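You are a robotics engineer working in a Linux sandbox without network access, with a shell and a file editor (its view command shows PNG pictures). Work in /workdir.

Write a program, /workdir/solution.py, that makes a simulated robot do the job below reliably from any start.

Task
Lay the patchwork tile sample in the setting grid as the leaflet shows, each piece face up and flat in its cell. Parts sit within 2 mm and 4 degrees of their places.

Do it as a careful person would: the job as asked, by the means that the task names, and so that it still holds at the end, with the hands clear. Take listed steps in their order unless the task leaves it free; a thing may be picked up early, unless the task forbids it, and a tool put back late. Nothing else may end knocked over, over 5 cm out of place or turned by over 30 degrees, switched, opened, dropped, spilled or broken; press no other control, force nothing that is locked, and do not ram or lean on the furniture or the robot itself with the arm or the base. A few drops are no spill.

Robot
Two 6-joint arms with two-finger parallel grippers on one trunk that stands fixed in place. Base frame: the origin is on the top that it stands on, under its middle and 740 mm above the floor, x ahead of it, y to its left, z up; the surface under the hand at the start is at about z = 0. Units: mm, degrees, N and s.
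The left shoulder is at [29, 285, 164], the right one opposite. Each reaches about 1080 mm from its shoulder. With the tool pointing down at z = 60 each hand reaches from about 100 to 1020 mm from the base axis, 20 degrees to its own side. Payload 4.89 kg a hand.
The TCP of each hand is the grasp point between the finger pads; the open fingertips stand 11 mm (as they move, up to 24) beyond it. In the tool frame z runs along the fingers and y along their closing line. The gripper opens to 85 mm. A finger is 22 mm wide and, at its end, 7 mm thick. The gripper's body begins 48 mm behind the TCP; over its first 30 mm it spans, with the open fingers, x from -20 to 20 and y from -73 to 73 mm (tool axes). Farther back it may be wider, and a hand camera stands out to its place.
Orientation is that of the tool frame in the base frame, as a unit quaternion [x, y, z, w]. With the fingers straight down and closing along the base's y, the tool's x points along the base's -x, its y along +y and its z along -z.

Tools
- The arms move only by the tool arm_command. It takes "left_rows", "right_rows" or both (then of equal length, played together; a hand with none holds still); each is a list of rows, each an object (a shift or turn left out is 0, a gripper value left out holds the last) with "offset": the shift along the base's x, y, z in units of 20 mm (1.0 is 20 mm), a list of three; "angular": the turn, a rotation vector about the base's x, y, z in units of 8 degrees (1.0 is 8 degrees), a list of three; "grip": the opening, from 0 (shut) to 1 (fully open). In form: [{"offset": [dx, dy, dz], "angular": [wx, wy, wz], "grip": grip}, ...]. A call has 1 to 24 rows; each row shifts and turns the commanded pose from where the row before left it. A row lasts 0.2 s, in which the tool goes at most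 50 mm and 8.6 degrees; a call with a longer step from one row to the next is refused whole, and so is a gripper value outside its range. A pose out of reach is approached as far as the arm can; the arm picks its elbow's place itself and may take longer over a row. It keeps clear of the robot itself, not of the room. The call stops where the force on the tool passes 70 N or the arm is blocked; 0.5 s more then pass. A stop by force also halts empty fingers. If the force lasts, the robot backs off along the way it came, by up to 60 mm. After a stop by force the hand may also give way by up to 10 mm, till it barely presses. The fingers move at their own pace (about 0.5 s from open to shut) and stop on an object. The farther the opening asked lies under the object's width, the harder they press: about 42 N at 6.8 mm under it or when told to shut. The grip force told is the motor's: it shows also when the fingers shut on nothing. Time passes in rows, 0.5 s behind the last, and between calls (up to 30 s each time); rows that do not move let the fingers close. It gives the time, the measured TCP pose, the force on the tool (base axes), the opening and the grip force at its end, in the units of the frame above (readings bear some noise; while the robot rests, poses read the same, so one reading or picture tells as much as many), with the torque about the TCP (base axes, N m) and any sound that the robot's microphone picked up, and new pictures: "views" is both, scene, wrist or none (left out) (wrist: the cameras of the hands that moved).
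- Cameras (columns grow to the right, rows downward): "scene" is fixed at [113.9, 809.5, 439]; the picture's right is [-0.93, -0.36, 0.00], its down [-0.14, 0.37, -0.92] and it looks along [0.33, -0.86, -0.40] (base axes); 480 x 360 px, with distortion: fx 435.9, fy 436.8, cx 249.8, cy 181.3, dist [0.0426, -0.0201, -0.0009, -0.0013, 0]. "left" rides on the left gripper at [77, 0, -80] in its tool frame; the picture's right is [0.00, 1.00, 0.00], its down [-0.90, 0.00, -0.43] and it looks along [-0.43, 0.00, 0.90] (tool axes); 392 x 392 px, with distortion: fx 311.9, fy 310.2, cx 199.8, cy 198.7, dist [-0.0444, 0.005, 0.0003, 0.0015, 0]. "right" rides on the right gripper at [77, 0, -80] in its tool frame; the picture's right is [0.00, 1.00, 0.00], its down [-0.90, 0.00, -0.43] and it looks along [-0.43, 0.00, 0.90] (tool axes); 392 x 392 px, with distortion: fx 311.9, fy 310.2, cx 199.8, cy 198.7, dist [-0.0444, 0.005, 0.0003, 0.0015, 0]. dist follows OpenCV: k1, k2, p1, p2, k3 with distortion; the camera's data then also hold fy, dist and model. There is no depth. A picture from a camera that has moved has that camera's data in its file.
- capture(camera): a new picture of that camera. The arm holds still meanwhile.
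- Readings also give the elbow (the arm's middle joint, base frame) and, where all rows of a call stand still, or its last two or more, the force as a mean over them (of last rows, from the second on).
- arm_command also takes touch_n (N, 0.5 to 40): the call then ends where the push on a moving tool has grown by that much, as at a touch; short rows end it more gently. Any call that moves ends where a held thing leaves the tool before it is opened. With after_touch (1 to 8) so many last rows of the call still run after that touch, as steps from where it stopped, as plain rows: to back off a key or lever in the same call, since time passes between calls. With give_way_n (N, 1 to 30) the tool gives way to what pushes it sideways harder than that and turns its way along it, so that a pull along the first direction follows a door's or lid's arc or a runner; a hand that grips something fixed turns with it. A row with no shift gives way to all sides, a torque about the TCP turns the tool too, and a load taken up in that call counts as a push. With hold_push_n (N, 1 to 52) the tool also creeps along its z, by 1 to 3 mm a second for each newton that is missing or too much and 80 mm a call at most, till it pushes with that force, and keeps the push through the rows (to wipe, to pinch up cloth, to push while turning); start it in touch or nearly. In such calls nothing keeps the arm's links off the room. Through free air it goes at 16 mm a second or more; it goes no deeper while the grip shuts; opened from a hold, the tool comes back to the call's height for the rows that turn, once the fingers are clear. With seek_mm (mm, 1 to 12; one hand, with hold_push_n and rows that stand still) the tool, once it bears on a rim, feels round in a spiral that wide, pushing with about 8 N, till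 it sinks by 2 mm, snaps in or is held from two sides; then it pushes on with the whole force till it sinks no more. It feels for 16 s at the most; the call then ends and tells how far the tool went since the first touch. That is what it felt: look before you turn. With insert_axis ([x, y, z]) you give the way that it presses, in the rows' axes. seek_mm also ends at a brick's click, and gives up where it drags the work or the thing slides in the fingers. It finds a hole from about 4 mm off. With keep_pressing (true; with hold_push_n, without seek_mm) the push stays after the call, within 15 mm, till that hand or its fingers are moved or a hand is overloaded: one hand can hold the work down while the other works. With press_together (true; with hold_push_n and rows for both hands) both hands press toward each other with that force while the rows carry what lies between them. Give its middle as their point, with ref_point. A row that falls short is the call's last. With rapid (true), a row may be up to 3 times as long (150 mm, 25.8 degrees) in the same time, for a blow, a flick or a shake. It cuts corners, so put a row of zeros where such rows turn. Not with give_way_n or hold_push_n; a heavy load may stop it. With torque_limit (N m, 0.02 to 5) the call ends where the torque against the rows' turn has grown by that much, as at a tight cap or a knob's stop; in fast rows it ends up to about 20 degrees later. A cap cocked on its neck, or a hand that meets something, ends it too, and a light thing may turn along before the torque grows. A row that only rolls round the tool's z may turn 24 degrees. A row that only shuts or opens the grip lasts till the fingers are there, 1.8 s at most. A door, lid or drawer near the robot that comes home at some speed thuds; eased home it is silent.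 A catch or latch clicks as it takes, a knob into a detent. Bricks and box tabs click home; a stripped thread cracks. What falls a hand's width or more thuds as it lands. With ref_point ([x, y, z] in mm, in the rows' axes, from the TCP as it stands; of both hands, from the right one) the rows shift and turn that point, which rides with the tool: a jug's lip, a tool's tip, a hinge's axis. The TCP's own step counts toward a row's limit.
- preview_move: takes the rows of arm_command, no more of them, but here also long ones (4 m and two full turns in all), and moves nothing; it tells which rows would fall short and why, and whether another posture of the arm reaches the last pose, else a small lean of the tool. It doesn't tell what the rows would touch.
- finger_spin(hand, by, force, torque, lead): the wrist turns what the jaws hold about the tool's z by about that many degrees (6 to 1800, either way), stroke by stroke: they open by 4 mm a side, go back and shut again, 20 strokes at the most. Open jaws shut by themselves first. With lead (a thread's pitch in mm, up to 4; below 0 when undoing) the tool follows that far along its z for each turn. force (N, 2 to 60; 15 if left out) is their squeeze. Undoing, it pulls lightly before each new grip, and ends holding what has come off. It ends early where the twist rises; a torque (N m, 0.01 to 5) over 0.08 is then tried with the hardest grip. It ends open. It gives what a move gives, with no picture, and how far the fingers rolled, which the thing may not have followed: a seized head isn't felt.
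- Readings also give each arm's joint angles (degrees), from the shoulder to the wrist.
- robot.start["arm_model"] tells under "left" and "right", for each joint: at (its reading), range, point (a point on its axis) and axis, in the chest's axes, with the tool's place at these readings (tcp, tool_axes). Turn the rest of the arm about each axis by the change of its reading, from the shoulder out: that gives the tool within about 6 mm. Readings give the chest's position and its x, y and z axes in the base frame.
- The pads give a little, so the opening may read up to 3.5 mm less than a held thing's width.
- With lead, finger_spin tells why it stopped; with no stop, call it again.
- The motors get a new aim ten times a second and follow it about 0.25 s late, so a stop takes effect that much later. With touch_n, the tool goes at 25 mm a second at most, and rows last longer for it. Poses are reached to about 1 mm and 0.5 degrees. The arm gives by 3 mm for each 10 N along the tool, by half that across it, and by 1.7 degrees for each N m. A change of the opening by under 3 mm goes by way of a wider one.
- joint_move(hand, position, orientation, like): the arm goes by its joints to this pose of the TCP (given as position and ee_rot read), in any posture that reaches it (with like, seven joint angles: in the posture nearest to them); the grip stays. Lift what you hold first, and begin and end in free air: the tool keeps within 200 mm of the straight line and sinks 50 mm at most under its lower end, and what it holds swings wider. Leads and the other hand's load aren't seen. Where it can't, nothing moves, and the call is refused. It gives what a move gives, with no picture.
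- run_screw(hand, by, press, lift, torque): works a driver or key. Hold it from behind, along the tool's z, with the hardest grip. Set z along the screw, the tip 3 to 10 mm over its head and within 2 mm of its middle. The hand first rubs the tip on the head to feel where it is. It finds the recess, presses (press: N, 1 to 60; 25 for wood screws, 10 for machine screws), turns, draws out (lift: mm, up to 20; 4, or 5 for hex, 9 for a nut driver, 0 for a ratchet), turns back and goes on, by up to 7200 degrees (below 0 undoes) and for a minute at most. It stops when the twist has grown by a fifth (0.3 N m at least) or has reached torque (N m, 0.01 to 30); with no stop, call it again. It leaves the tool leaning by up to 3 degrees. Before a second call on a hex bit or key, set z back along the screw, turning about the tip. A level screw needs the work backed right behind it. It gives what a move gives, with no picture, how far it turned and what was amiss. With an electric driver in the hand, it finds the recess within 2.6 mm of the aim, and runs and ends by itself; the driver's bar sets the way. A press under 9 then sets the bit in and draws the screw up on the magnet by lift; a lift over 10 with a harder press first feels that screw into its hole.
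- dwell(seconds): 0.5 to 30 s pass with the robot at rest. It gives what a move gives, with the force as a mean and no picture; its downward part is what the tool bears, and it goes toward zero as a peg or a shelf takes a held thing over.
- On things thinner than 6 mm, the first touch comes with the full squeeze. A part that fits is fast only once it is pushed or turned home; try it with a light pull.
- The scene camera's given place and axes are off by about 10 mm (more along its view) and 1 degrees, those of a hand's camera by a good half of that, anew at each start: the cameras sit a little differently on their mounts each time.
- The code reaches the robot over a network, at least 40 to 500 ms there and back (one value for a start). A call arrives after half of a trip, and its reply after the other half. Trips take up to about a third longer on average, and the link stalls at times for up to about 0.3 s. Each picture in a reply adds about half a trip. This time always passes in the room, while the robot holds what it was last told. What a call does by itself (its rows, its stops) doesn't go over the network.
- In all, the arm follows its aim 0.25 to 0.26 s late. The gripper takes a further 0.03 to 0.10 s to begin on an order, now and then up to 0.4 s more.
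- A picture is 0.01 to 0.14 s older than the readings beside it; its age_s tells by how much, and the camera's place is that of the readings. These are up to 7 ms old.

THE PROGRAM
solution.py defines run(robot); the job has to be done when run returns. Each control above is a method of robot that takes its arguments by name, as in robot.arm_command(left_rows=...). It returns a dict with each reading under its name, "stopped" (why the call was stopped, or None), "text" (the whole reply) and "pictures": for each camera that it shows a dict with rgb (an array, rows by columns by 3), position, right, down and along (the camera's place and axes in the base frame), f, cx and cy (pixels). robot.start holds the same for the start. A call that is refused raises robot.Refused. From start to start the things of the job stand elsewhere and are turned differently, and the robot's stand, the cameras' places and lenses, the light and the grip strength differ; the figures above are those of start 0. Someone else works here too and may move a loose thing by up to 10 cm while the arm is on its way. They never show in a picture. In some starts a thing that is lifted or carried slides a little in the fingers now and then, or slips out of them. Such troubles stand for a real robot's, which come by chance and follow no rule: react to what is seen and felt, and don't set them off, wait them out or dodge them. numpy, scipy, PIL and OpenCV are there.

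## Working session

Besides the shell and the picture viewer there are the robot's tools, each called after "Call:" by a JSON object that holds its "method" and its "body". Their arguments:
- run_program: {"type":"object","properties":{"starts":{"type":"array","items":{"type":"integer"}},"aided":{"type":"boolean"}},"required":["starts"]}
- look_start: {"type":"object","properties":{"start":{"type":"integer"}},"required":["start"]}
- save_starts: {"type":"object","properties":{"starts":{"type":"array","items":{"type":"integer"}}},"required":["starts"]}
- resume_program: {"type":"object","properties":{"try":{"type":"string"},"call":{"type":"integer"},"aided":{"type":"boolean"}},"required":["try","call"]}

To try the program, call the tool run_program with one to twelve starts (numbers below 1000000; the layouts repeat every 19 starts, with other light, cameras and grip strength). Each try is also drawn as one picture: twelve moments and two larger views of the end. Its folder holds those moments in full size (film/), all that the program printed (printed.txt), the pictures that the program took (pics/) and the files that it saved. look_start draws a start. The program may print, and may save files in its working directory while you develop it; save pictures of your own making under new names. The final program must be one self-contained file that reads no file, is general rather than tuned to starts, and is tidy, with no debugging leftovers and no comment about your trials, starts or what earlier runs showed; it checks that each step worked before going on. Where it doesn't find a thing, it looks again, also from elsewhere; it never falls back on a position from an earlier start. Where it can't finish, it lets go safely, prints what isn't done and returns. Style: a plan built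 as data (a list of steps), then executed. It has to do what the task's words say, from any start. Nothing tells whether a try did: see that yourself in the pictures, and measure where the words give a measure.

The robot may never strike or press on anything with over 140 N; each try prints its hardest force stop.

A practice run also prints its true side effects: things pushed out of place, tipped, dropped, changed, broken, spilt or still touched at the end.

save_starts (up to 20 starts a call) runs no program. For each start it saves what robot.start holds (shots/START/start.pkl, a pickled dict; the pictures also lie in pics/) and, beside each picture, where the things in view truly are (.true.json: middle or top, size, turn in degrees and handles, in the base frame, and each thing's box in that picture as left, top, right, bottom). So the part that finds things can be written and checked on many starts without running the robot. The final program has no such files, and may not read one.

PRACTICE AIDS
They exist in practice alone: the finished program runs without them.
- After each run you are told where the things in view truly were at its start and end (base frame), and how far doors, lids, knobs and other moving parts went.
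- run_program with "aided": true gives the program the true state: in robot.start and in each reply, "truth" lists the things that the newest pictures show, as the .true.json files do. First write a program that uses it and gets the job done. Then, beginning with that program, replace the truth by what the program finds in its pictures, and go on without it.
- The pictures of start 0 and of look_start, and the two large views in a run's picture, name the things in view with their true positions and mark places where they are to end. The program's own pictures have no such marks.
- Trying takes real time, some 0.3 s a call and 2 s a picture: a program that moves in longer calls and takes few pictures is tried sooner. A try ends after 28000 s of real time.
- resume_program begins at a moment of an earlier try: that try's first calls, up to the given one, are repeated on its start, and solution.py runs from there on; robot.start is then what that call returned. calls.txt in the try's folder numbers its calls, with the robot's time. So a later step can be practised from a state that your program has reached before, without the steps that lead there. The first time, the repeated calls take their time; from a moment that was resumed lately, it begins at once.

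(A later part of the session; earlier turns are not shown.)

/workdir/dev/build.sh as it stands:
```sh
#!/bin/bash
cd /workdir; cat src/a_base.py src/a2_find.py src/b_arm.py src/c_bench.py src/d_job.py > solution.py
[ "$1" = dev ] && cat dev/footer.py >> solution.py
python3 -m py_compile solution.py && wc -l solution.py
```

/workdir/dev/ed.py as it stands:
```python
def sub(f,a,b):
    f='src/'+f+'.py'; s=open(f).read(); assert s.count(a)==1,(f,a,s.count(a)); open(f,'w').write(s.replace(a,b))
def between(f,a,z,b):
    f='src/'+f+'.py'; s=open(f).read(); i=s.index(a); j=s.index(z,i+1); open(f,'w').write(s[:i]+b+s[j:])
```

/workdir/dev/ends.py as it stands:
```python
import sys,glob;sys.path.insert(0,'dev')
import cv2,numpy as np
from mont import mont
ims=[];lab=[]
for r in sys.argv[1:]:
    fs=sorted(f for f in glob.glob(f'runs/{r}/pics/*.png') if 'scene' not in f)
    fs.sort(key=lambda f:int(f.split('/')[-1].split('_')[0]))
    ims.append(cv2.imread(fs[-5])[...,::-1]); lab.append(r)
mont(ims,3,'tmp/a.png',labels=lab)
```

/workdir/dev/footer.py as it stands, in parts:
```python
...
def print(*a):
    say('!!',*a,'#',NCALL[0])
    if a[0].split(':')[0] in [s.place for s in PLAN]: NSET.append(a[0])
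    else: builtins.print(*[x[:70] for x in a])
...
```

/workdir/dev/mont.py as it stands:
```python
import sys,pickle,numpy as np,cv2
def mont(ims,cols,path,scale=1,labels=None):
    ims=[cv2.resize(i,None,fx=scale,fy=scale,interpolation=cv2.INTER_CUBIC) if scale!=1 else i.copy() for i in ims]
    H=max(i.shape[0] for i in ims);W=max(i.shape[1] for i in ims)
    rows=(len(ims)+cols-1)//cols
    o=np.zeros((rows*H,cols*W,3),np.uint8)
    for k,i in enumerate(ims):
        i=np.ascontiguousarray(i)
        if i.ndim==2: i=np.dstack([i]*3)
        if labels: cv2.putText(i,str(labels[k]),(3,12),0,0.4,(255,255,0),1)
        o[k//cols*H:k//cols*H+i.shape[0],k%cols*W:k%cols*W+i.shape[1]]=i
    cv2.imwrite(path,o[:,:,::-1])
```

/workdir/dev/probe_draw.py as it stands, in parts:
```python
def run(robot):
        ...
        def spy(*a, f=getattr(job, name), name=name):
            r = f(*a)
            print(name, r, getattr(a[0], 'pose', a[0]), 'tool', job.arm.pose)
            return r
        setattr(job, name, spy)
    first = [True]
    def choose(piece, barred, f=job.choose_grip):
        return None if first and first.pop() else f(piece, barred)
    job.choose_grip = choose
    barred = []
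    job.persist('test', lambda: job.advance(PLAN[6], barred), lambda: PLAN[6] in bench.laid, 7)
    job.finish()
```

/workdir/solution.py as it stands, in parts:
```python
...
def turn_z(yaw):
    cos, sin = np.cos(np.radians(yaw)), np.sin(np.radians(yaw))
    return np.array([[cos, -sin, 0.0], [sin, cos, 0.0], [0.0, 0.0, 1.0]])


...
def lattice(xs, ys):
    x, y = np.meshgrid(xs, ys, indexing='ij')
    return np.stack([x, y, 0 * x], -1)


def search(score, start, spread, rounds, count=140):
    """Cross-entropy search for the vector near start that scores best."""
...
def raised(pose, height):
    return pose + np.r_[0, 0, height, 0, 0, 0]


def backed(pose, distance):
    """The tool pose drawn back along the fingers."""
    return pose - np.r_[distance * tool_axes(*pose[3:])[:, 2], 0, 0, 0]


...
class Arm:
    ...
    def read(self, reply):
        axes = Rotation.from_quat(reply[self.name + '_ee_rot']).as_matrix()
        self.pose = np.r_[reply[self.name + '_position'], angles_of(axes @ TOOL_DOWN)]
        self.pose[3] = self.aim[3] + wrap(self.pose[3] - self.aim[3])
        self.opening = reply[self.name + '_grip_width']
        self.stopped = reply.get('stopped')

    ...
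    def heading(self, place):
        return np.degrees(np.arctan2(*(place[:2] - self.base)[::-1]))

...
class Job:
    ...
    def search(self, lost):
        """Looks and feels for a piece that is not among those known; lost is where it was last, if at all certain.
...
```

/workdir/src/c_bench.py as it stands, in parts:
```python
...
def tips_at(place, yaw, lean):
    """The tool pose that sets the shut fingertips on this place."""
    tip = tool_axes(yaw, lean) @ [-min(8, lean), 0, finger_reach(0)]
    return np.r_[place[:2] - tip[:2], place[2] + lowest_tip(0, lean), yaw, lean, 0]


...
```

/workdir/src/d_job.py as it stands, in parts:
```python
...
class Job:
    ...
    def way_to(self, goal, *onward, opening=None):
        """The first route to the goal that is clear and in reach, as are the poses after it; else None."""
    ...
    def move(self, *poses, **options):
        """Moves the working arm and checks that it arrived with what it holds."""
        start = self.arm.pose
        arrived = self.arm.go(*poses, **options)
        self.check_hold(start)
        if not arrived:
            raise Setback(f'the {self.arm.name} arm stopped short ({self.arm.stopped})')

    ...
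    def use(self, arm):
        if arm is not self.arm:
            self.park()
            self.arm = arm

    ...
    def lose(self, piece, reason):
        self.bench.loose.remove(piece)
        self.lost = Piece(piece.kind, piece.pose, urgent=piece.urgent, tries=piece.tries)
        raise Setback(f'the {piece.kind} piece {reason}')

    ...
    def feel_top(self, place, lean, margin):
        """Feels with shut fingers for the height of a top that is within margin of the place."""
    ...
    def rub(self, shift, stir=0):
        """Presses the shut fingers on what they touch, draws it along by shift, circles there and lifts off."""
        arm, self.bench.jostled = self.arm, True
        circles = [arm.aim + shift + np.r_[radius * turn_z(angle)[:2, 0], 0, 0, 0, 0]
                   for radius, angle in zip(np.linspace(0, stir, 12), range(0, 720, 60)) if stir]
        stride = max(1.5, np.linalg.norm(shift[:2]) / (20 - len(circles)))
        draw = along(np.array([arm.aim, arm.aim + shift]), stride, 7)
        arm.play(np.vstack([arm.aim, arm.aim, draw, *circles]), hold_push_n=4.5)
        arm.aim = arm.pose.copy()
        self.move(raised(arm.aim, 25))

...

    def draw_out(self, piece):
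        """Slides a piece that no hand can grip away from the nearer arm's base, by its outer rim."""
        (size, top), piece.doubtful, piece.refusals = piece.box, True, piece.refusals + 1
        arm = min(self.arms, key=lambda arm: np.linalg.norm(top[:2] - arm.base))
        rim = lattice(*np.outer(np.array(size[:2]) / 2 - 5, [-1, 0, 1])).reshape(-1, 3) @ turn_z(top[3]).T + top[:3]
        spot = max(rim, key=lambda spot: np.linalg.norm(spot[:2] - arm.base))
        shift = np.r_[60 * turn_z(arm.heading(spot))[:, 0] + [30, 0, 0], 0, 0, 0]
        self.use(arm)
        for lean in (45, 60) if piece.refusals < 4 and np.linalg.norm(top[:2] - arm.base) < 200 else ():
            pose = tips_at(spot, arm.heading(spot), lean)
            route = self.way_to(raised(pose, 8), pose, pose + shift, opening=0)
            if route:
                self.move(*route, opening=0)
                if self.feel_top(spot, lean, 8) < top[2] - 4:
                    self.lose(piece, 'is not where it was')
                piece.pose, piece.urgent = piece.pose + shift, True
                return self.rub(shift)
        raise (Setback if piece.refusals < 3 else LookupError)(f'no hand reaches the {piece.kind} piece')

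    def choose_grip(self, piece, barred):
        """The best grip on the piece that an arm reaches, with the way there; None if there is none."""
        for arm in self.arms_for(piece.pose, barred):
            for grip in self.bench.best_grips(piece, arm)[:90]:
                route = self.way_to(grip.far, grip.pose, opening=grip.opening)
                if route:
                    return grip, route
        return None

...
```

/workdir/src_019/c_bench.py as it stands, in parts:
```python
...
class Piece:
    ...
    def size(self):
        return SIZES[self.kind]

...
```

Call:
{"method": "resume_program", "body": {"try": "030_start18", "call": 248, "aided": true}}

```text
start 18: the program ran to its end; ended at 504 s after 39 calls; force stops 0; side effects: none; picture: runs/040_start18/film.png
truly, at the start (base frame, mm): star tile middle [262.0, 316.0, 13.0], turned 168.0 degrees; flower tile middle [141.0, 274.0, 7.0], turned 166.0 degrees; diamond tile middle [116.0, 116.0, 7.0], turned 154.0 degrees; diamond tile middle [421.0, 146.0, 13.0], turned 36.0 degrees; scroll tile middle [608.0, 209.0, 7.0], turned -169.0 degrees; wheel tile middle [344.0, 133.0, 13.0], turned -92.0 degrees; flower tile middle [268.0, 235.0, 13.0], turned -92.0 degrees; wheel tile middle [432.0, 235.0, 13.0], turned -90.0 degrees; star tile middle [533.0, 333.0, 7.0], turned -83.0 degrees; border strip middle [382.0, -250.0, 13.0], turned -90.0 degrees; corner piece middle [175.0, -298.0, 7.0], turned 159.0 degrees; border strip middle [382.0, -307.0, 13.0], turned -90.0 degrees; corner piece middle [236.0, -230.0, 13.0], turned -9.0 degrees; border strip middle [382.0, -363.0, 13.0], turned -90.0 degrees; corner piece middle [276.0, -441.0, 13.0], turned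 -98.0 degrees; border strip middle [382.0, -420.0, 13.0], turned -90.0 degrees
truly, at the end (base frame, mm): star tile middle [404.0, -1.0, 25.0], turned -180.0 degrees; flower tile middle [71.0, 298.0, 7.0], turned 168.0 degrees; diamond tile middle [350.0, -1.0, 25.0], turned 180.0 degrees; diamond tile middle [404.0, -109.0, 25.0], turned 90.0 degrees; scroll tile middle [350.0, -55.0, 25.0], turned -90.0 degrees; wheel tile middle [350.0, -109.0, 25.0], turned -180.0 degrees; flower tile middle [404.0, -55.0, 25.0], turned -91.0 degrees; wheel tile middle [432.0, 235.0, 13.0], turned -90.0 degrees; star tile middle [533.0, 333.0, 7.0], turned -83.0 degrees; border strip middle [382.0, -250.0, 13.0], turned -90.0 degrees; border strip middle [382.0, -307.0, 13.0], turned -90.0 degrees; corner piece middle [236.0, -230.0, 13.0], turned -9.0 degrees; border strip middle [382.0, -363.0, 13.0], turned -90.0 degrees; corner piece middle [276.0, -441.0, 13.0], turned -98.0 degrees; border strip middle [382.0, -420.0, 13.0], turned -90.0 degrees; blue pyjama top middle [324.0, -600.0, 29.0]
stiff inset 7 lean 45 r 105 felt 14.5 tool [  2.  -19.9  -2. ] tile [ 0. -2.  0.  2.]
down inset 7 lean 45 r 107 felt 14.5 tool [  4.  -18.6   0.1] tile [  3. -16.   0.  -1.]
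axis inset 7 lean 45 r 123 felt 14.7 tool [  1.6 -14.9  -5.5] tile [ 0. -2.  0.  1.]
stiff inset 7 lean 45 r 125 felt 14.8 tool [  2.3 -19.   -0.2] tile [  3. -20.   0.   0.]
```

```bash
cd /workdir && cp runs/031_start49/solution.py solution.py
```

```text
(no output)
```

```bash
cd /workdir && python3 - <<'E'
import sys; sys.path.insert(0,'dev')
from ed import *
sub('d_job',"hold_push_n=4.5)","hold_push_n=4.5, insert_axis=[0, 0, -1])")
between('d_job','    def draw_out(self, piece):','    def choose_grip(','''    def draw_out(self, piece):
        """Slides a piece that no hand can grip away from the nearer arm's base, by its outer rim."""
        (size, top), piece.doubtful, piece.refusals = piece.box, True, piece.refusals + 1
        arm = min(self.arms, key=lambda arm: np.linalg.norm(top[:2] - arm.base))
        self.use(arm)
        for inset in (10, 7, 4) if piece.refusals < 5 and np.linalg.norm(top[:2] - arm.base) < 200 else ():
            rim = lattice(*np.outer(np.array(size[:2]) / 2 - inset, [-1, 1])).reshape(-1, 3) @ turn_z(top[3]).T
            spot = max(top[:3] + rim, key=lambda spot: np.linalg.norm(spot[:2] - arm.base))
            pose = tips_at(spot, arm.heading(spot), 45)
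            shift = np.r_[50 * turn_z(pose[3])[:, 0] + [10, 0, 0], 0, 0, 0]
            above = raised(pose, 8)
            route = self.way_to(backed(above, 50), backed(above, -3), pose, pose + shift, opening=0)
            if route:
                self.move(*route, opening=0)
                if self.feel_top(spot, pose[4], 8) < top[2] - 4:
                    self.lose(piece, 'is not where it was')
                piece.pose, piece.urgent = piece.pose + shift, True
                return self.rub(shift)
        raise (Setback if piece.refusals < 3 else LookupError)(f'no hand reaches the {piece.kind} piece')

''')
s=open('dev/probe_draw.py').read()
s=s.replace("    job.choose_grip = choose\n","""    job.choose_grip = choose
    count = [0]
    def reaches(*a, f=left.reaches):
        count[0] += 1
        if count[0] > 170:
            raise LookupError('probe budget')
        return f(*a)
    left.reaches = reaches
""").replace("bench.laid, 7)","bench.laid, 5)")
open('dev/probe_draw.py','w').write(s)
E
grep -n "def draw_out" -A22 src/d_job.py | tail -6; grep -c "def choose_grip" src/d_job.py; cat src/{a_base,a2_find,b_arm,c_bench,d_job}.py dev/probe_draw.py > solution.py; python3 -m py_compile solution.py; awk 'length>120' src/*.py
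```

```text
406-                return self.rub(shift)
407-        raise (Setback if piece.refusals < 3 else LookupError)(f'no hand reaches the {piece.kind} piece')
408-
409-    def choose_grip(self, piece, barred):
410-        """The best grip on the piece that an arm reaches, with the way there; None if there is none."""
411-        for arm in self.arms_for(piece.pose, barred):
1
```

Call:
{"method": "resume_program", "body": {"try": "030_start18", "call": 248}}

```text
start 18: the program ran to its end; ended at 574 s after 105 calls; force stops 0; side effects: none; picture: runs/041_start18/film.png
truly, at the start (base frame, mm): star tile middle [262.0, 316.0, 13.0], turned 168.0 degrees; flower tile middle [141.0, 274.0, 7.0], turned 166.0 degrees; diamond tile middle [116.0, 116.0, 7.0], turned 154.0 degrees; diamond tile middle [421.0, 146.0, 13.0], turned 36.0 degrees; scroll tile middle [608.0, 209.0, 7.0], turned -169.0 degrees; wheel tile middle [344.0, 133.0, 13.0], turned -92.0 degrees; flower tile middle [268.0, 235.0, 13.0], turned -92.0 degrees; wheel tile middle [432.0, 235.0, 13.0], turned -90.0 degrees; star tile middle [533.0, 333.0, 7.0], turned -83.0 degrees; border strip middle [382.0, -250.0, 13.0], turned -90.0 degrees; corner piece middle [175.0, -298.0, 7.0], turned 159.0 degrees; border strip middle [382.0, -307.0, 13.0], turned -90.0 degrees; corner piece middle [236.0, -230.0, 13.0], turned -9.0 degrees; border strip middle [382.0, -363.0, 13.0], turned -90.0 degrees; corner piece middle [276.0, -441.0, 13.0], turned -98.0 degrees; border strip middle [382.0, -420.0, 13.0], turned -90.0 degrees
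truly, at the end (base frame, mm): star tile middle [404.0, -1.0, 25.0], turned -180.0 degrees; flower tile middle [296.0, -1.0, 25.0], turned 179.0 degrees; diamond tile middle [350.0, -1.0, 25.0], turned 180.0 degrees; diamond tile middle [404.0, -109.0, 25.0], turned 90.0 degrees; scroll tile middle [350.0, -55.0, 25.0], turned -90.0 degrees; wheel tile middle [350.0, -109.0, 25.0], turned -180.0 degrees; flower tile middle [404.0, -55.0, 25.0], turned -91.0 degrees; wheel tile middle [432.0, 235.0, 13.0], turned -90.0 degrees; star tile middle [533.0, 333.0, 7.0], turned -83.0 degrees; border strip middle [382.0, -250.0, 13.0], turned -90.0 degrees; border strip middle [382.0, -307.0, 13.0], turned -90.0 degrees; corner piece middle [236.0, -230.0, 13.0], turned -9.0 degrees; border strip middle [382.0, -363.0, 13.0], turned -90.0 degrees; corner piece middle [276.0, -441.0, 13.0], turned -98.0 degrees; border strip middle [382.0, -420.0, 13.0], turned -90.0 degrees; blue pyjama top middle [324.0, -600.0, 29.0]
study True [ 64.7 337.8  14.5  76.    1.2  -0.4] tool [ 68.6 277.4  57.8 -87.1  54.8  -0.4]
feel_top 14.899790795894692 [ 75.6 319.6  14.5] tool [ 77.5 303.9  38.8 -81.2  45.1   0.1]
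draw_out None [ 82.4 288.4  14.5  76.    1.2  -0.4] tool [ 95.9 253.7  62.  -81.2  45.1   0.1]
take False [ 82.4 288.4  14.5  76.    1.2  -0.4] tool [ 95.9 253.7  62.  -81.2  45.1   0.1]
study True [  78.4  298.5   15.3 -103.4    0.1   -0.3] tool [ 93.2 228.2  57.3 -80.3  54.7  -0.2]
take False [  78.   298.9   14.  -103.1    0.     0. ] tool [  73.   277.5   60.2 -103.    30.     0. ]
take True [ 162.1  162.4   14.  -103.1    0.     0. ] tool [161.4 162.3  61.6 -13.2   0.    0.2]
feel_top 32.3 [295.8  -1.2  32.    0.1   0.    0. ] tool [296.4  -1.2  56.1  -0.1   0.2  -0.1]
```

```bash
cd /workdir && cp runs/031_start49/solution.py solution.py
```

```text
(no output)
```

```bash
cd /workdir && dev/build.sh; diff runs/031_start49/solution.py solution.py; echo ---; awk 'length>120' solution.py | wc -l; grep -nE '^\s*#|  # ' solution.py | cut -c1-130; python3 - <<'E'
import ast,re
s=open('solution.py').read(); t=ast.parse(s)
names=[n.name for n in ast.walk(t) if isinstance(n,(ast.FunctionDef,ast.ClassDef))]
names+=[x.id for n in t.body if isinstance(n,ast.Assign) for tg in n.targets for x in ast.walk(tg) if isinstance(x,ast.Name)]
print('unused:',[n for n in set(names) if len(re.findall(r'\b'+n+r'\b',s))<2])
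print('io:',re.findall(r'\b(open|pickle|imread|imwrite|np\.load|np\.save|truth)\(',s))
for n in ast.walk(t):
    if isinstance(n,(ast.FunctionDef,ast.ClassDef,ast.Module)):
        d=ast.get_docstring(n) or ''
        if re.search(r'\b(run|runs|trial|starts|earlier|debug|test)\b',d,re.I): print('doc:',d[:110])
E
```

```text
1809 solution.py
839c839
<     refusals those in which no hand reached it.
---
>     refusals those in which no hand could grip it.
889a890,895
> def tips_at(place, yaw, lean):
>     """The tool pose that sets the shut fingertips on this place."""
>     tip = tool_axes(yaw, lean) @ [-min(8, lean), 0, finger_reach(0)]
>     return np.r_[place[:2] - tip[:2], place[2] + lowest_tip(0, lean), yaw, lean, 0]
> 
> 
1498,1499c1504,1505
<         arm, reach = self.arm, lowest_tip(0, lean)
<         tip = tool_axes(arm.aim[3], lean) @ [-min(8, lean), 0, finger_reach(0)]
---
>         arm = self.arm
>         above = raised(tips_at(place, arm.aim[3], lean), margin)
1501c1507
<         self.move(np.r_[place[:2] - tip[:2], place[2] + reach + margin, arm.aim[3], lean, 0])
---
>         self.move(above)
1503c1509
<         return arm.pose[2] - reach
---
>         return arm.pose[2] - lowest_tip(0, lean)
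1523c1529
<         arm.play(np.vstack([arm.aim, arm.aim, draw, *circles]), hold_push_n=4.5)
---
>         arm.play(np.vstack([arm.aim, arm.aim, draw, *circles]), hold_push_n=4.5, insert_axis=[0, 0, -1])
1538a1545,1564
>     def draw_out(self, piece):
>         """Slides a piece that no hand can grip away from the nearer arm's base, by its outer rim."""
>         (size, top), piece.doubtful, piece.refusals = piece.box, True, piece.refusals + 1
>         arm = min(self.arms, key=lambda arm: np.linalg.norm(top[:2] - arm.base))
>         self.use(arm)
>         for inset in (10, 7, 4) if piece.refusals < 5 and np.linalg.norm(top[:2] - arm.base) < 200 else ():
>             rim = lattice(*np.outer(np.array(size[:2]) / 2 - inset, [-1, 1])).reshape(-1, 3) @ turn_z(top[3]).T
>             spot = max(top[:3] + rim, key=lambda spot: np.linalg.norm(spot[:2] - arm.base))
>             pose = tips_at(spot, arm.heading(spot), 45)
>             shift = np.r_[50 * turn_z(pose[3])[:, 0] + [10, 0, 0], 0, 0, 0]
>             above = raised(pose, 8)
>             route = self.way_to(backed(above, 50), backed(above, -3), pose, pose + shift, opening=0)
>             if route:
>                 self.move(*route, opening=0)
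>                 if self.feel_top(spot, pose[4], 8) < top[2] - 4:
>                     self.lose(piece, 'is not where it was')
>                 piece.pose, piece.urgent = piece.pose + shift, True
>                 return self.rub(shift)
>         raise (Setback if piece.refusals < 3 else LookupError)(f'no hand reaches the {piece.kind} piece')
> 
1540c1566
<         """The best grip on the piece that an arm reaches, with the way there."""
---
>         """The best grip on the piece that an arm reaches, with the way there; None if there is none."""
1546,1547c1572
<         piece.doubtful, piece.refusals = True, piece.refusals + 1
<         raise (Setback if piece.refusals < 3 else LookupError)(f'no hand reaches the {piece.kind} piece')
---
>         return None
1568c1593,1597
<         grip = self.approach(piece, *self.choose_grip(piece, barred))
---
>         choice = self.choose_grip(piece, barred)
>         if not choice:
>             self.draw_out(piece)
>             return False
>         grip = self.approach(piece, *choice)
---
0
15:# The leaflet's steps. A cell is the middle of a piece's place in the grid, x away from the robot and y to its
16:# left; turn is the direction of a strip's length.
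38:# Grey levels of one eighth of each tile's face, whose pattern has the symmetry of a square.
61:# Balls (x, y, z, radius) in the tool frame that enclose the hand, its camera and the wrist.
64:# The rail on the wall: its distance behind the middle of the grid, its height and its radius.
75:# ------------------------------------------------------------------ geometry
121:# ------------------------------------------------------------------ pictures
217:# ------------------------------------------------------------------ pieces
338:# ------------------------------------------------------------------ grid
438:# ------------------------------------------------------------------ finding things
704:# ------------------------------------------------------------------ arms
832:# ------------------------------------------------------------------ what lies on the bench
972:    # ---- keeping it up to date
1050:    # ---- room for the fingers and the pieces
1159:# ------------------------------------------------------------------ the job
1207:    # ---- moving about
1290:    # ---- looking
1500:    # ---- handling
1742:    # ---- the steps
unused: []
io: []
doc: Runs through the poses, one a row; tells whether the tool got to the last of them.
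```

Call:
{"method": "run_program", "body": {"starts": [50,51,52,53,54,55,56,57,58,59,60,61]}}

```text
start 50: the program ran to its end; ended at 2112 s after 1090 calls; force stops 0; side effects: none; picture: runs/042_start50/film.png
truly, at the start (base frame, mm): star tile middle [350.0, 335.0, 13.0], turned -92.0 degrees; flower tile middle [397.0, 258.0, 13.0], turned -107.0 degrees; diamond tile middle [137.0, 314.0, 7.0], turned 174.0 degrees; diamond tile middle [171.0, 107.0, 7.0], turned -5.0 degrees; scroll tile middle [432.0, 417.0, 13.0], turned -90.0 degrees; wheel tile middle [166.0, 187.0, 7.0], turned 154.0 degrees; flower tile middle [273.0, 395.0, 13.0], turned -9.0 degrees; wheel tile middle [432.0, 335.0, 13.0], turned -90.0 degrees; star tile middle [350.0, 417.0, 13.0], turned -88.0 degrees; border strip middle [144.0, -67.0, 7.0], turned -163.0 degrees; corner piece middle [158.0, -324.0, 7.0], turned -15.0 degrees; border strip middle [382.0, -206.0, 13.0], turned -90.0 degrees; corner piece middle [274.0, -274.0, 13.0], turned -115.0 degrees; border strip middle [382.0, -263.0, 13.0], turned -90.0 degrees; corner piece middle [199.0, -284.0, 7.0], turned -179.0 degrees; border strip middle [382.0, -320.0, 13.0], turned -90.0 degrees
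truly, at the end (base frame, mm): star tile middle [404.0, 99.0, 25.0], turned -90.0 degrees; flower tile middle [404.0, 45.0, 25.0], turned -90.0 degrees; diamond tile middle [350.0, 98.0, 25.0], turned -180.0 degrees; diamond tile middle [404.0, -9.0, 25.0], turned 0.0 degrees; scroll tile middle [350.0, 45.0, 25.0], turned -90.0 degrees; wheel tile middle [350.0, -9.0, 25.0], turned -180.0 degrees; flower tile middle [296.0, 99.0, 25.0], turned 0.0 degrees; wheel tile middle [297.0, 45.0, 25.0], turned -90.0 degrees; star tile middle [296.0, -9.0, 25.0], turned -180.0 degrees; border strip middle [445.0, 45.0, 25.0], turned 180.0 degrees; corner piece middle [255.0, 140.0, 25.0], turned 0.0 degrees; border strip middle [350.0, 140.0, 25.0], turned -90.0 degrees; corner piece middle [255.0, -50.0, 25.0], turned -90.0 degrees; border strip middle [350.0, -50.0, 25.0], turned -90.0 degrees; corner piece middle [445.0, -50.0, 25.0], turned -180.0 degrees; border strip middle [255.0, 45.0, 25.0], turned 0.0 degrees
far border: the strip piece is not where it was
far border: the left arm stopped short (None)
far border: the strip piece is not where it was
far border: the strip piece is not where it was
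far border: the strip piece is not where it was
far border: the strip piece is not where it was
All pieces are laid.

start 51: the program ran to its end; ended at 1230 s after 703 calls; force stops 0; side effects: none; picture: runs/042_start51/film.png
truly, at the start (base frame, mm): star tile middle [79.0, 190.0, 7.0], turned 114.0 degrees; flower tile middle [359.0, 183.0, 13.0], turned 0.0 degrees; diamond tile middle [144.0, 3.0, 7.0], turned -94.0 degrees; diamond tile middle [165.0, -100.0, 7.0], turned 79.0 degrees; scroll tile middle [291.0, 45.0, 13.0], turned 129.0 degrees; wheel tile middle [163.0, 127.0, 7.0], turned -137.0 degrees; flower tile middle [441.0, 56.0, 13.0], turned 10.0 degrees; wheel tile middle [426.0, 232.0, 13.0], turned -10.0 degrees; star tile middle [574.0, 130.0, 7.0], turned 41.0 degrees; border strip middle [392.0, -348.0, 13.0], turned -93.0 degrees; corner piece middle [160.0, -582.0, 7.0], turned -25.0 degrees; border strip middle [390.0, -405.0, 13.0], turned -93.0 degrees; corner piece middle [184.0, -291.0, 7.0], turned 87.0 degrees; border strip middle [387.0, -462.0, 13.0], turned -93.0 degrees; border strip middle [384.0, -519.0, 13.0], turned -93.0 degrees; blue pyjama top middle [324.0, -700.0, 29.0]
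truly, at the end (base frame, mm): star tile middle [296.0, -209.0, 25.0], turned 90.0 degrees; flower tile middle [296.0, -101.0, 25.0], turned -90.0 degrees; diamond tile middle [350.0, -101.0, 25.0], turned -180.0 degrees; diamond tile middle [404.0, -209.0, 25.0], turned 1.0 degrees; scroll tile middle [350.0, -155.0, 25.0], turned 90.0 degrees; wheel tile middle [350.0, -209.0, 25.0], turned -180.0 degrees; flower tile middle [404.0, -155.0, 25.0], turned -90.0 degrees; wheel tile middle [296.0, -155.0, 25.0], turned -90.0 degrees; star tile middle [404.0, -101.0, 25.0], turned 90.0 degrees; border strip middle [445.0, -155.0, 25.0], turned 0.0 degrees; corner piece middle [255.0, -250.0, 25.0], turned -90.0 degrees; border strip middle [350.0, -60.0, 25.0], turned -90.0 degrees; corner piece middle [445.0, -60.0, 25.0], turned 90.0 degrees; border strip middle [350.0, -250.0, 25.0], turned -90.0 degrees; corner piece middle [255.0, -60.0, 25.0], turned -180.0 degrees; border strip middle [255.0, -155.0, 25.0], turned 0.0 degrees
centre: the scroll piece is not where it was
far right corner: the corner piece slipped from the fingers
All pieces are laid.

start 52: the program ran to its end; ended at 1085 s after 629 calls; force stops 0; side effects: none; picture: runs/042_start52/film.png
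truly, at the start (base frame, mm): star tile middle [408.0, 331.0, 13.0], turned -156.0 degrees; flower tile middle [432.0, 253.0, 13.0], turned -90.0 degrees; diamond tile middle [163.0, 280.0, 7.0], turned 90.0 degrees; diamond tile middle [350.0, 253.0, 13.0], turned -92.0 degrees; scroll tile middle [432.0, 417.0, 13.0], turned -90.0 degrees; wheel tile middle [268.0, 253.0, 13.0], turned -88.0 degrees; flower tile middle [263.0, 354.0, 13.0], turned -86.0 degrees; wheel tile middle [570.0, 369.0, 7.0], turned 53.0 degrees; star tile middle [350.0, 417.0, 13.0], turned -88.0 degrees; border strip middle [382.0, -149.0, 13.0], turned -90.0 degrees; corner piece middle [132.0, -120.0, 7.0], turned 117.0 degrees; border strip middle [382.0, -206.0, 13.0], turned -90.0 degrees; corner piece middle [183.0, 51.0, 7.0], turned 144.0 degrees; border strip middle [382.0, -263.0, 13.0], turned -90.0 degrees; corner piece middle [157.0, -266.0, 7.0], turned 8.0 degrees; border strip middle [382.0, -320.0, 13.0], turned -90.0 degrees
truly, at the end (base frame, mm): star tile middle [404.0, 99.0, 25.0], turned -180.0 degrees; flower tile middle [404.0, 45.0, 25.0], turned -90.0 degrees; diamond tile middle [350.0, 99.0, 25.0], turned 90.0 degrees; diamond tile middle [404.0, -9.0, 25.0], turned -91.0 degrees; scroll tile middle [350.0, 45.0, 25.0], turned -90.0 degrees; wheel tile middle [350.0, -9.0, 25.0], turned -90.0 degrees; flower tile middle [296.0, 99.0, 25.0], turned -91.0 degrees; wheel tile middle [296.0, 45.0, 25.0], turned 0.0 degrees; star tile middle [296.0, -9.0, 25.0], turned -180.0 degrees; border strip middle [445.0, 45.0, 25.0], turned 0.0 degrees; corner piece middle [445.0, -50.0, 25.0], turned 90.0 degrees; border strip middle [350.0, 140.0, 25.0], turned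 -90.0 degrees; corner piece middle [445.0, 140.0, 25.0], turned 90.0 degrees; border strip middle [350.0, -50.0, 25.0], turned -90.0 degrees; corner piece middle [255.0, 140.0, 25.0], turned 90.0 degrees; border strip middle [255.0, 45.0, 25.0], turned 0.0 degrees
near border: the strip piece slipped from the fingers
All pieces are laid.

start 53: the program ran to its end; ended at 1120 s after 703 calls; force stops 0; side effects: none; picture: runs/042_start53/film.png
truly, at the start (base frame, mm): star tile middle [96.0, 187.0, 7.0], turned -126.0 degrees; flower tile middle [495.0, 257.0, 7.0], turned 174.0 degrees; diamond tile middle [218.0, 367.0, 13.0], turned -88.0 degrees; diamond tile middle [86.0, 285.0, 7.0], turned 138.0 degrees; scroll tile middle [382.0, 367.0, 13.0], turned -90.0 degrees; wheel tile middle [218.0, 203.0, 13.0], turned -88.0 degrees; flower tile middle [312.0, 270.0, 13.0], turned -16.0 degrees; wheel tile middle [288.0, 189.0, 13.0], turned -6.0 degrees; star tile middle [316.0, 353.0, 13.0], turned -90.0 degrees; border strip middle [298.0, -188.0, 13.0], turned 92.0 degrees; corner piece middle [77.0, -123.0, 7.0], turned 79.0 degrees; border strip middle [332.0, -256.0, 13.0], turned -90.0 degrees; corner piece middle [220.0, -427.0, 7.0], turned -28.0 degrees; border strip middle [332.0, -313.0, 13.0], turned -90.0 degrees; border strip middle [332.0, -370.0, 13.0], turned -90.0 degrees; corner piece middle [126.0, -207.0, 7.0], turned 124.0 degrees
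truly, at the end (base frame, mm): star tile middle [354.0, 49.0, 25.0], turned -90.0 degrees; flower tile middle [246.0, 49.0, 25.0], turned -90.0 degrees; diamond tile middle [300.0, 49.0, 25.0], turned -90.0 degrees; diamond tile middle [354.0, -59.0, 25.0], turned 180.0 degrees; scroll tile middle [300.0, -5.0, 25.0], turned -90.0 degrees; wheel tile middle [246.0, -5.0, 25.0], turned 179.0 degrees; flower tile middle [354.0, -5.0, 25.0], turned 0.0 degrees; wheel tile middle [300.0, -59.0, 25.0], turned -90.0 degrees; star tile middle [246.0, -59.0, 25.0], turned 180.0 degrees; border strip middle [395.0, -5.0, 25.0], turned -180.0 degrees; corner piece middle [395.0, -100.0, 25.0], turned 0.0 degrees; border strip middle [300.0, 90.0, 25.0], turned -90.0 degrees; corner piece middle [205.0, -100.0, 25.0], turned 0.0 degrees; border strip middle [300.0, -100.0, 25.0], turned -90.0 degrees; corner piece middle [205.0, 90.0, 25.0], turned -180.0 degrees; border strip middle [205.0, -5.0, 25.0], turned 0.0 degrees
far row, right: the left arm stopped short (None)
centre: the scroll piece is not where it was
near left corner: the fingers do not get down beside the corner piece
All pieces are laid.

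start 54: the program ran to its end; ended at 1104 s after 662 calls; force stops 0; side effects: none; picture: runs/042_start54/film.png
truly, at the start (base frame, mm): star tile middle [364.0, 213.0, 13.0], turned -179.0 degrees; flower tile middle [359.0, 124.0, 13.0], turned -3.0 degrees; diamond tile middle [147.0, 11.0, 7.0], turned 176.0 degrees; diamond tile middle [136.0, 255.0, 7.0], turned -96.0 degrees; scroll tile middle [638.0, 158.0, 7.0], turned -158.0 degrees; wheel tile middle [279.0, 73.0, 13.0], turned -101.0 degrees; flower tile middle [155.0, 152.0, 7.0], turned 78.0 degrees; wheel tile middle [434.0, 98.0, 13.0], turned -7.0 degrees; star tile middle [353.0, 41.0, 13.0], turned 171.0 degrees; border strip middle [382.0, -349.0, 13.0], turned -90.0 degrees; border strip middle [382.0, -406.0, 13.0], turned -90.0 degrees; corner piece middle [263.0, -361.0, 13.0], turned 29.0 degrees; border strip middle [382.0, -463.0, 13.0], turned -90.0 degrees; corner piece middle [256.0, -430.0, 13.0], turned -170.0 degrees; border strip middle [382.0, -520.0, 13.0], turned -90.0 degrees; corner piece middle [485.0, -600.0, 7.0], turned 132.0 degrees
truly, at the end (base frame, mm): star tile middle [297.0, -209.0, 25.0], turned 90.0 degrees; flower tile middle [404.0, -155.0, 25.0], turned -90.0 degrees; diamond tile middle [404.0, -209.0, 25.0], turned -180.0 degrees; diamond tile middle [350.0, -101.0, 25.0], turned -180.0 degrees; scroll tile middle [350.0, -155.0, 25.0], turned 90.0 degrees; wheel tile middle [350.0, -209.0, 25.0], turned -180.0 degrees; flower tile middle [296.0, -101.0, 25.0], turned 0.0 degrees; wheel tile middle [296.0, -155.0, 25.0], turned -90.0 degrees; star tile middle [404.0, -101.0, 25.0], turned 90.0 degrees; border strip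 middle [446.0, -155.0, 25.0], turned 0.0 degrees; corner piece middle [445.0, -250.0, 25.0], turned -89.0 degrees; border strip middle [350.0, -59.0, 25.0], turned -90.0 degrees; corner piece middle [255.0, -60.0, 25.0], turned 0.0 degrees; border strip middle [350.0, -250.0, 25.0], turned -90.0 degrees; corner piece middle [255.0, -250.0, 25.0], turned -179.0 degrees; border strip middle [255.0, -155.0, 25.0], turned 0.0 degrees
middle row, left: the diamond piece is not where it was
near row, middle: the wheel piece slipped from the fingers
far right corner: the corner piece slipped from the fingers
All pieces are laid.

start 55: the program ran to its end; ended at 1309 s after 790 calls; force stops 0; side effects: none; picture: runs/042_start55/film.png
truly, at the start (base frame, mm): star tile middle [288.0, 287.0, 13.0], turned -9.0 degrees; flower tile middle [112.0, 119.0, 7.0], turned 117.0 degrees; diamond tile middle [33.0, 296.0, 7.0], turned 42.0 degrees; diamond tile middle [247.0, 193.0, 13.0], turned 28.0 degrees; scroll tile middle [575.0, 451.0, 7.0], turned 15.0 degrees; wheel tile middle [122.0, -55.0, 7.0], turned -92.0 degrees; flower tile middle [202.0, 369.0, 13.0], turned 74.0 degrees; wheel tile middle [403.0, 279.0, 13.0], turned 177.0 degrees; star tile middle [300.0, 367.0, 13.0], turned -88.0 degrees; border strip middle [332.0, -199.0, 13.0], turned -90.0 degrees; border strip middle [332.0, -257.0, 13.0], turned -90.0 degrees; corner piece middle [121.0, 11.0, 7.0], turned -18.0 degrees; border strip middle [287.0, -317.0, 13.0], turned 92.0 degrees; corner piece middle [245.0, -432.0, 7.0], turned -27.0 degrees; border strip middle [391.0, -441.0, 7.0], turned -89.0 degrees; tile leaflet middle [563.0, -7.0, 133.0], turned -91.0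 degrees
truly, at the end (base frame, mm): star tile middle [354.0, 49.0, 25.0], turned 1.0 degrees; flower tile middle [354.0, -5.0, 25.0], turned -180.0 degrees; diamond tile middle [300.0, 49.0, 25.0], turned 90.0 degrees; diamond tile middle [354.0, -59.0, 25.0], turned 90.0 degrees; scroll tile middle [300.0, -5.0, 25.0], turned 0.0 degrees; wheel tile middle [300.0, -59.0, 25.0], turned -90.0 degrees; flower tile middle [246.0, 49.0, 25.0], turned 90.0 degrees; wheel tile middle [246.0, -5.0, 25.0], turned 90.0 degrees; star tile middle [246.0, -59.0, 25.0], turned 180.0 degrees; border strip middle [395.0, -5.0, 25.0], turned 0.0 degrees; corner piece middle [205.0, -100.0, 25.0], turned 0.0 degrees; border strip middle [300.0, 90.0, 25.0], turned -90.0 degrees; corner piece middle [205.0, 90.0, 25.0], turned 0.0 degrees; border strip middle [300.0, -100.0, 25.0], turned 90.0 degrees; border strip middle [205.0, -5.0, 25.0], turned 0.0 degrees; corner piece middle [395.0, 90.0, 25.0], turned 1.0 degrees
far row, left: the star piece is not where it was
near right corner: the fingers did not close on the corner piece alone
All pieces are laid.

start 56: the program ran to its end; ended at 914 s after 699 calls; force stops 0; side effects: none; picture: runs/042_start56/film.png
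truly, at the start (base frame, mm): star tile middle [262.0, 316.0, 13.0], turned 168.0 degrees; diamond tile middle [116.0, 116.0, 7.0], turned 154.0 degrees; diamond tile middle [421.0, 146.0, 13.0], turned 36.0 degrees; scroll tile middle [608.0, 209.0, 7.0], turned -169.0 degrees; wheel tile middle [344.0, 133.0, 13.0], turned -92.0 degrees; flower tile middle [268.0, 235.0, 13.0], turned -92.0 degrees; wheel tile middle [432.0, 235.0, 13.0], turned -90.0 degrees; star tile middle [533.0, 333.0, 7.0], turned -83.0 degrees; border strip middle [382.0, -250.0, 13.0], turned -90.0 degrees; corner piece middle [175.0, -298.0, 7.0], turned 159.0 degrees; border strip middle [382.0, -307.0, 13.0], turned -90.0 degrees; corner piece middle [236.0, -230.0, 13.0], turned -9.0 degrees; border strip middle [382.0, -363.0, 13.0], turned -90.0 degrees; corner piece middle [276.0, -441.0, 13.0], turned -98.0 degrees; border strip middle [382.0, -420.0, 13.0], turned -90.0 degrees; tile leaflet middle [651.0, -76.0, 133.0], turned -92.0 degrees
truly, at the end (base frame, mm): star tile middle [404.0, -1.0, 25.0], turned 180.0 degrees; flower tile middle [296.0, -1.0, 25.0], turned 90.0 degrees; diamond tile middle [350.0, -1.0, 25.0], turned 180.0 degrees; diamond tile middle [405.0, -109.0, 25.0], turned 90.0 degrees; scroll tile middle [350.0, -55.0, 25.0], turned -90.0 degrees; wheel tile middle [350.0, -109.0, 25.0], turned -180.0 degrees; flower tile middle [404.0, -55.0, 25.0], turned -90.0 degrees; wheel tile middle [296.0, -55.0, 25.0], turned -180.0 degrees; star tile middle [296.0, -109.0, 25.0], turned -180.0 degrees; border strip middle [445.0, -55.0, 25.0], turned 0.0 degrees; corner piece middle [445.0, -150.0, 25.0], turned 90.0 degrees; border strip middle [350.0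, 40.0, 25.0], turned -90.0 degrees; corner piece middle [445.0, 40.0, 25.0], turned 0.0 degrees; border strip middle [350.0, -150.0, 25.0], turned -90.0 degrees; corner piece middle [255.0, 40.0, 25.0], turned 0.0 degrees; border strip middle [255.0, -55.0, 25.0], turned 0.0 degrees
near right corner: the right arm stopped short (stopped in row 14 (right hand): the arm was blocked (arm near the robot's body); the commanded pose is now the measured one)
All pieces are laid.

start 57: the program ran to its end; ended at 847 s after 554 calls; force stops 0; side effects: none; picture: runs/042_start57/film.png
truly, at the start (base frame, mm): star tile middle [350.0, 285.0, 13.0], turned -92.0 degrees; diamond tile middle [431.0, 247.0, 13.0], turned 49.0 degrees; scroll tile middle [265.0, 307.0, 13.0], turned -151.0 degrees; wheel tile middle [268.0, 203.0, 13.0], turned -88.0 degrees; flower tile middle [172.0, 84.0, 7.0], turned -153.0 degrees; wheel tile middle [620.0, 331.0, 7.0], turned -84.0 degrees; star tile middle [350.0, 367.0, 13.0], turned -88.0 degrees; border strip middle [382.0, -199.0, 13.0], turned -90.0 degrees; corner piece middle [213.0, -433.0, 7.0], turned -32.0 degrees; border strip middle [382.0, -256.0, 13.0], turned -90.0 degrees; corner piece middle [393.0, -431.0, 7.0], turned 175.0 degrees; border strip middle [382.0, -313.0, 13.0], turned -90.0 degrees; corner piece middle [156.0, -109.0, 7.0], turned -1.0 degrees; border strip middle [382.0, -370.0, 13.0], turned -90.0 degrees; corner piece middle [143.0, -189.0, 7.0], turned -25.0 degrees; tile leaflet middle [606.0, 10.0, 133.0], turned -90.0 degrees
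truly, at the end (base frame, mm): star tile middle [404.0, 50.0, 25.0], turned -90.0 degrees; flower tile middle [296.0, 49.0, 25.0], turned -90.0 degrees; diamond tile middle [350.0, 49.0, 25.0], turned 90.0 degrees; diamond tile middle [404.0, -59.0, 25.0], turned -90.0 degrees; scroll tile middle [350.0, -5.0, 25.0], turned -180.0 degrees; wheel tile middle [351.0, -59.0, 25.0], turned -90.0 degrees; flower tile middle [404.0, -5.0, 25.0], turned -90.0 degrees; wheel tile middle [296.0, -5.0, 25.0], turned 180.0 degrees; star tile middle [296.0, -59.0, 25.0], turned -180.0 degrees; border strip middle [445.0, -4.0, 25.0], turned 0.0 degrees; border strip middle [350.0, 90.0, 25.0], turned -90.0 degrees; corner piece middle [445.0, 90.0, 25.0], turned -90.0 degrees; border strip middle [255.0, -5.0, 25.0], turned 0.0 degrees; corner piece middle [445.0, -100.0, 25.0], turned -89.0 degrees; blue pyjama top middle [324.0, -549.0, 29.0]; fingertip towel middle [454.0, 529.0, 19.0]
All pieces are laid.

start 58: the program ran to its end; ended at 1029 s after 641 calls; force stops 0; side effects: none; picture: runs/042_start58/film.png
truly, at the start (base frame, mm): star tile middle [167.0, 77.0, 7.0], turned 32.0 degrees; flower tile middle [256.0, 325.0, 13.0], turned -85.0 degrees; diamond tile middle [628.0, 353.0, 7.0], turned -13.0 degrees; diamond tile middle [662.0, 458.0, 7.0], turned 154.0 degrees; scroll tile middle [264.0, 418.0, 13.0], turned -17.0 degrees; wheel tile middle [164.0, 301.0, 7.0], turned -91.0 degrees; flower tile middle [149.0, 223.0, 7.0], turned -142.0 degrees; wheel tile middle [412.0, 417.0, 13.0], turned 10.0 degrees; star tile middle [342.0, 270.0, 13.0], turned -37.0 degrees; border strip middle [382.0, -150.0, 13.0], turned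 -90.0 degrees; corner piece middle [171.0, -143.0, 7.0], turned 154.0 degrees; border strip middle [382.0, -207.0, 13.0], turned -90.0 degrees; border strip middle [382.0, -264.0, 13.0], turned -90.0 degrees; corner piece middle [268.0, -330.0, 13.0], turned -105.0 degrees; border strip middle [382.0, -321.0, 13.0], turned -90.0 degrees; corner piece middle [202.0, -309.0, 7.0], turned -1.0 degrees
truly, at the end (base frame, mm): star tile middle [404.0, 99.0, 25.0], turned 0.0 degrees; flower tile middle [296.0, 99.0, 25.0], turned -89.0 degrees; diamond tile middle [404.0, -9.0, 25.0], turned 90.0 degrees; diamond tile middle [350.0, 99.0, 25.0], turned -180.0 degrees; scroll tile middle [350.0, 45.0, 25.0], turned 0.0 degrees; wheel tile middle [350.0, -9.0, 25.0], turned 0.0 degrees; flower tile middle [404.0, 45.0, 25.0], turned -90.0 degrees; wheel tile middle [296.0, 45.0, 25.0], turned -1.0 degrees; star tile middle [296.0, -9.0, 25.0], turned -90.0 degrees; border strip middle [445.0, 45.0, 25.0], turned 0.0 degrees; corner piece middle [445.0, 140.0, 25.0], turned 90.0 degrees; border strip middle [350.0, 140.0, 25.0], turned -90.0 degrees; border strip middle [350.0, -50.0, 25.0], turned -90.0 degrees; corner piece middle [445.0, -50.0, 25.0], turned -91.0 degrees; fingertip towel middle [454.0, 579.0, 19.0]; blue pyjama top middle [324.0, -500.0, 29.0]
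All pieces are laid.

start 59: the program ran to its end; ended at 925 s after 620 calls; force stops 0; side effects: none; picture: runs/042_start59/film.png
truly, at the start (base frame, mm): star tile middle [350.0, 335.0, 13.0], turned -92.0 degrees; flower tile middle [386.0, 255.0, 13.0], turned -17.0 degrees; diamond tile middle [189.0, 444.0, 12.0], turned -7.0 degrees; diamond tile middle [155.0, 255.0, 7.0], turned 122.0 degrees; scroll tile middle [578.0, 433.0, 7.0], turned 158.0 degrees; wheel tile middle [167.0, 109.0, 7.0], turned 106.0 degrees; flower tile middle [269.0, 407.0, 13.0], turned -77.0 degrees; wheel tile middle [432.0, 335.0, 13.0], turned -90.0 degrees; star tile middle [362.0, 434.0, 13.0], turned 103.0 degrees; border strip middle [382.0, -149.0, 13.0], turned -90.0 degrees; corner piece middle [169.0, -50.0, 7.0], turned 174.0 degrees; border strip middle [369.0, -377.0, 7.0], turned -93.0 degrees; border strip middle [382.0, -263.0, 13.0], turned -90.0 degrees; border strip middle [382.0, -320.0, 13.0], turned -90.0 degrees; corner piece middle [302.0, -201.0, 13.0], turned -94.0 degrees; tile leaflet middle [621.0, 65.0, 133.0], turned -90.0 degrees
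truly, at the end (base frame, mm): star tile middle [404.0, 99.0, 25.0], turned -90.0 degrees; flower tile middle [404.0, 45.0, 25.0], turned 0.0 degrees; diamond tile middle [350.0, 99.0, 25.0], turned 0.0 degrees; diamond tile middle [404.0, -9.0, 25.0], turned 91.0 degrees; scroll tile middle [350.0, 45.0, 25.0], turned 180.0 degrees; wheel tile middle [350.0, -9.0, 25.0], turned 179.0 degrees; flower tile middle [296.0, 99.0, 25.0], turned -90.0 degrees; wheel tile middle [296.0, 45.0, 25.0], turned -90.0 degrees; star tile middle [296.0, -9.0, 25.0], turned 0.0 degrees; border strip middle [446.0, 45.0, 25.0], turned 0.0 degrees; corner piece middle [445.0, 140.0, 25.0], turned 90.0 degrees; corner piece middle [445.0, -50.0, 25.0], turned -90.0 degrees; border strip middle [350.0, 140.0, 25.0], turned -90.0 degrees; border strip middle [350.0, -50.0, 25.0], turned -90.0 degrees; corner piece middle [255.0, 140.0, 25.0], turned 0.0 degrees; fingertip towel middle [454.0, 579.0, 19.0]
All pieces are laid.

start 60: the program ran to its end; ended at 1132 s after 770 calls; force stops 0; side effects: none; picture: runs/042_start60/film.png
truly, at the start (base frame, mm): flower tile middle [348.0, 139.0, 13.0], turned -105.0 degrees; diamond tile middle [268.0, 317.0, 13.0], turned -88.0 degrees; diamond tile middle [352.0, 230.0, 13.0], turned -118.0 degrees; scroll tile middle [280.0, 242.0, 13.0], turned 92.0 degrees; wheel tile middle [268.0, 153.0, 13.0], turned -88.0 degrees; wheel tile middle [589.0, 237.0, 7.0], turned -122.0 degrees; star tile middle [374.0, 339.0, 15.0], turned -97.0 degrees; border strip middle [378.0, -249.0, 13.0], turned -87.0 degrees; corner piece middle [251.0, -387.0, 13.0], turned 116.0 degrees; border strip middle [381.0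, -306.0, 13.0], turned -87.0 degrees; corner piece middle [266.0, -244.0, 13.0], turned -133.0 degrees; border strip middle [384.0, -363.0, 13.0], turned -87.0 degrees; corner piece middle [155.0, -292.0, 7.0], turned -46.0 degrees; border strip middle [387.0, -420.0, 13.0], turned -87.0 degrees; corner piece middle [250.0, -444.0, 13.0], turned -30.0 degrees; tile leaflet middle [625.0, -45.0, 133.0], turned -91.0 degrees
truly, at the end (base frame, mm): star tile middle [404.0, 0.0, 25.0], turned 90.0 degrees; flower tile middle [296.0, -1.0, 25.0], turned -90.0 degrees; diamond tile middle [350.0, -1.0, 25.0], turned -90.0 degrees; diamond tile middle [404.0, -109.0, 25.0], turned -90.0 degrees; scroll tile middle [350.0, -55.0, 25.0], turned 90.0 degrees; wheel tile middle [350.0, -108.0, 25.0], turned 180.0 degrees; flower tile middle [404.0, -55.0, 25.0], turned 1.0 degrees; wheel tile middle [296.0, -55.0, 25.0], turned -90.0 degrees; star tile middle [296.0, -109.0, 25.0], turned 180.0 degrees; border strip middle [445.0, -55.0, 25.0], turned 0.0 degrees; border strip middle [350.0, 40.0, 25.0], turned -90.0 degrees; corner piece middle [445.0, 41.0, 25.0], turned -180.0 degrees; border strip middle [351.0, -150.0, 25.0], turned -90.0 degrees; corner piece middle [446.0, -150.0, 25.0], turned -90.0 degrees; blue pyjama top middle [324.0, -600.0, 29.0]; fingertip towel middle [454.0, 479.0, 19.0]
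far row, right: the diamond piece is not where it was
near row, middle: the wheel piece slipped from the fingers
near row, middle: the wheel piece slipped from the fingers
left border: the strip piece slipped from the fingers
All pieces are laid.

start 61: the program ran to its end; ended at 1054 s after 657 calls; force stops 0; side effects: none; picture: runs/042_start61/film.png
truly, at the start (base frame, mm): star tile middle [350.0, 335.0, 13.0], turned -92.0 degrees; flower tile middle [643.0, 420.0, 7.0], turned -96.0 degrees; diamond tile middle [270.0, 394.0, 13.0], turned 11.0 degrees; diamond tile middle [444.0, 257.0, 13.0], turned -130.0 degrees; scroll tile middle [432.0, 417.0, 13.0], turned -90.0 degrees; wheel tile middle [280.0, 326.0, 13.0], turned -3.0 degrees; flower tile middle [143.0, 281.0, 7.0], turned 58.0 degrees; wheel tile middle [360.0, 246.0, 13.0], turned -160.0 degrees; star tile middle [350.0, 417.0, 13.0], turned -88.0 degrees; border strip middle [129.0, -276.0, 7.0], turned 14.0 degrees; corner piece middle [143.0, -131.0, 7.0], turned 19.0 degrees; border strip middle [392.0, -201.0, 13.0], turned -89.0 degrees; corner piece middle [348.0, -381.0, 7.0], turned -108.0 degrees; border strip middle [313.0, -245.0, 13.0], turned -91.0 degrees; corner piece middle [186.0, -6.0, 7.0], turned 60.0 degrees; border strip middle [393.0, -315.0, 13.0], turned -89.0 degrees
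truly, at the end (base frame, mm): star tile middle [404.0, 99.0, 25.0], turned -90.0 degrees; flower tile middle [296.0, 99.0, 25.0], turned -90.0 degrees; diamond tile middle [350.0, 99.0, 25.0], turned 0.0 degrees; diamond tile middle [404.0, -9.0, 25.0], turned -90.0 degrees; scroll tile middle [350.0, 45.0, 25.0], turned -90.0 degrees; wheel tile middle [296.0, 45.0, 25.0], turned 0.0 degrees; flower tile middle [404.0, 45.0, 25.0], turned 90.0 degrees; wheel tile middle [350.0, -9.0, 25.0], turned 179.0 degrees; star tile middle [296.0, -9.0, 25.0], turned -90.0 degrees; border strip middle [350.0, -49.0, 25.0], turned -90.0 degrees; corner piece middle [254.0, 140.0, 25.0], turned 90.0 degrees; border strip middle [445.0, 45.0, 25.0], turned 0.0 degrees; corner piece middle [255.0, -50.0, 25.0], turned 0.0 degrees; border strip middle [350.0, 140.0, 25.0], turned -90.0 degrees; corner piece middle [445.0, 140.0, 25.0], turned 0.0 degrees; border strip middle [255.0, 45.0, 25.0], turned 0.0 degrees
far right corner: the corner piece slipped from the fingers
near right corner: the corner piece is not where it was
near right corner: the corner piece is not where it was
All pieces are laid.
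```

```bash
cd /workdir && cmp solution.py runs/042_start61/solution.py && echo "solution.py = run 042 version" && cp -r src src_042; export OMP_NUM_THREADS=1; python3 dev/ends.py 042_start{50,51,52,53,54,55} && cp tmp/a.png tmp/e1.png && python3 dev/ends.py 042_start{56,57,58,59,60,61} && cp tmp/a.png tmp/e2.png; cat runs/042_start*/printed.txt | grep -c slipped; grep -l slipped runs/042_start*/printed.txt
```

```text
solution.py = run 042 version
8
runs/042_start51/printed.txt
runs/042_start52/printed.txt
runs/042_start54/printed.txt
runs/042_start60/printed.txt
runs/042_start61/printed.txt
```

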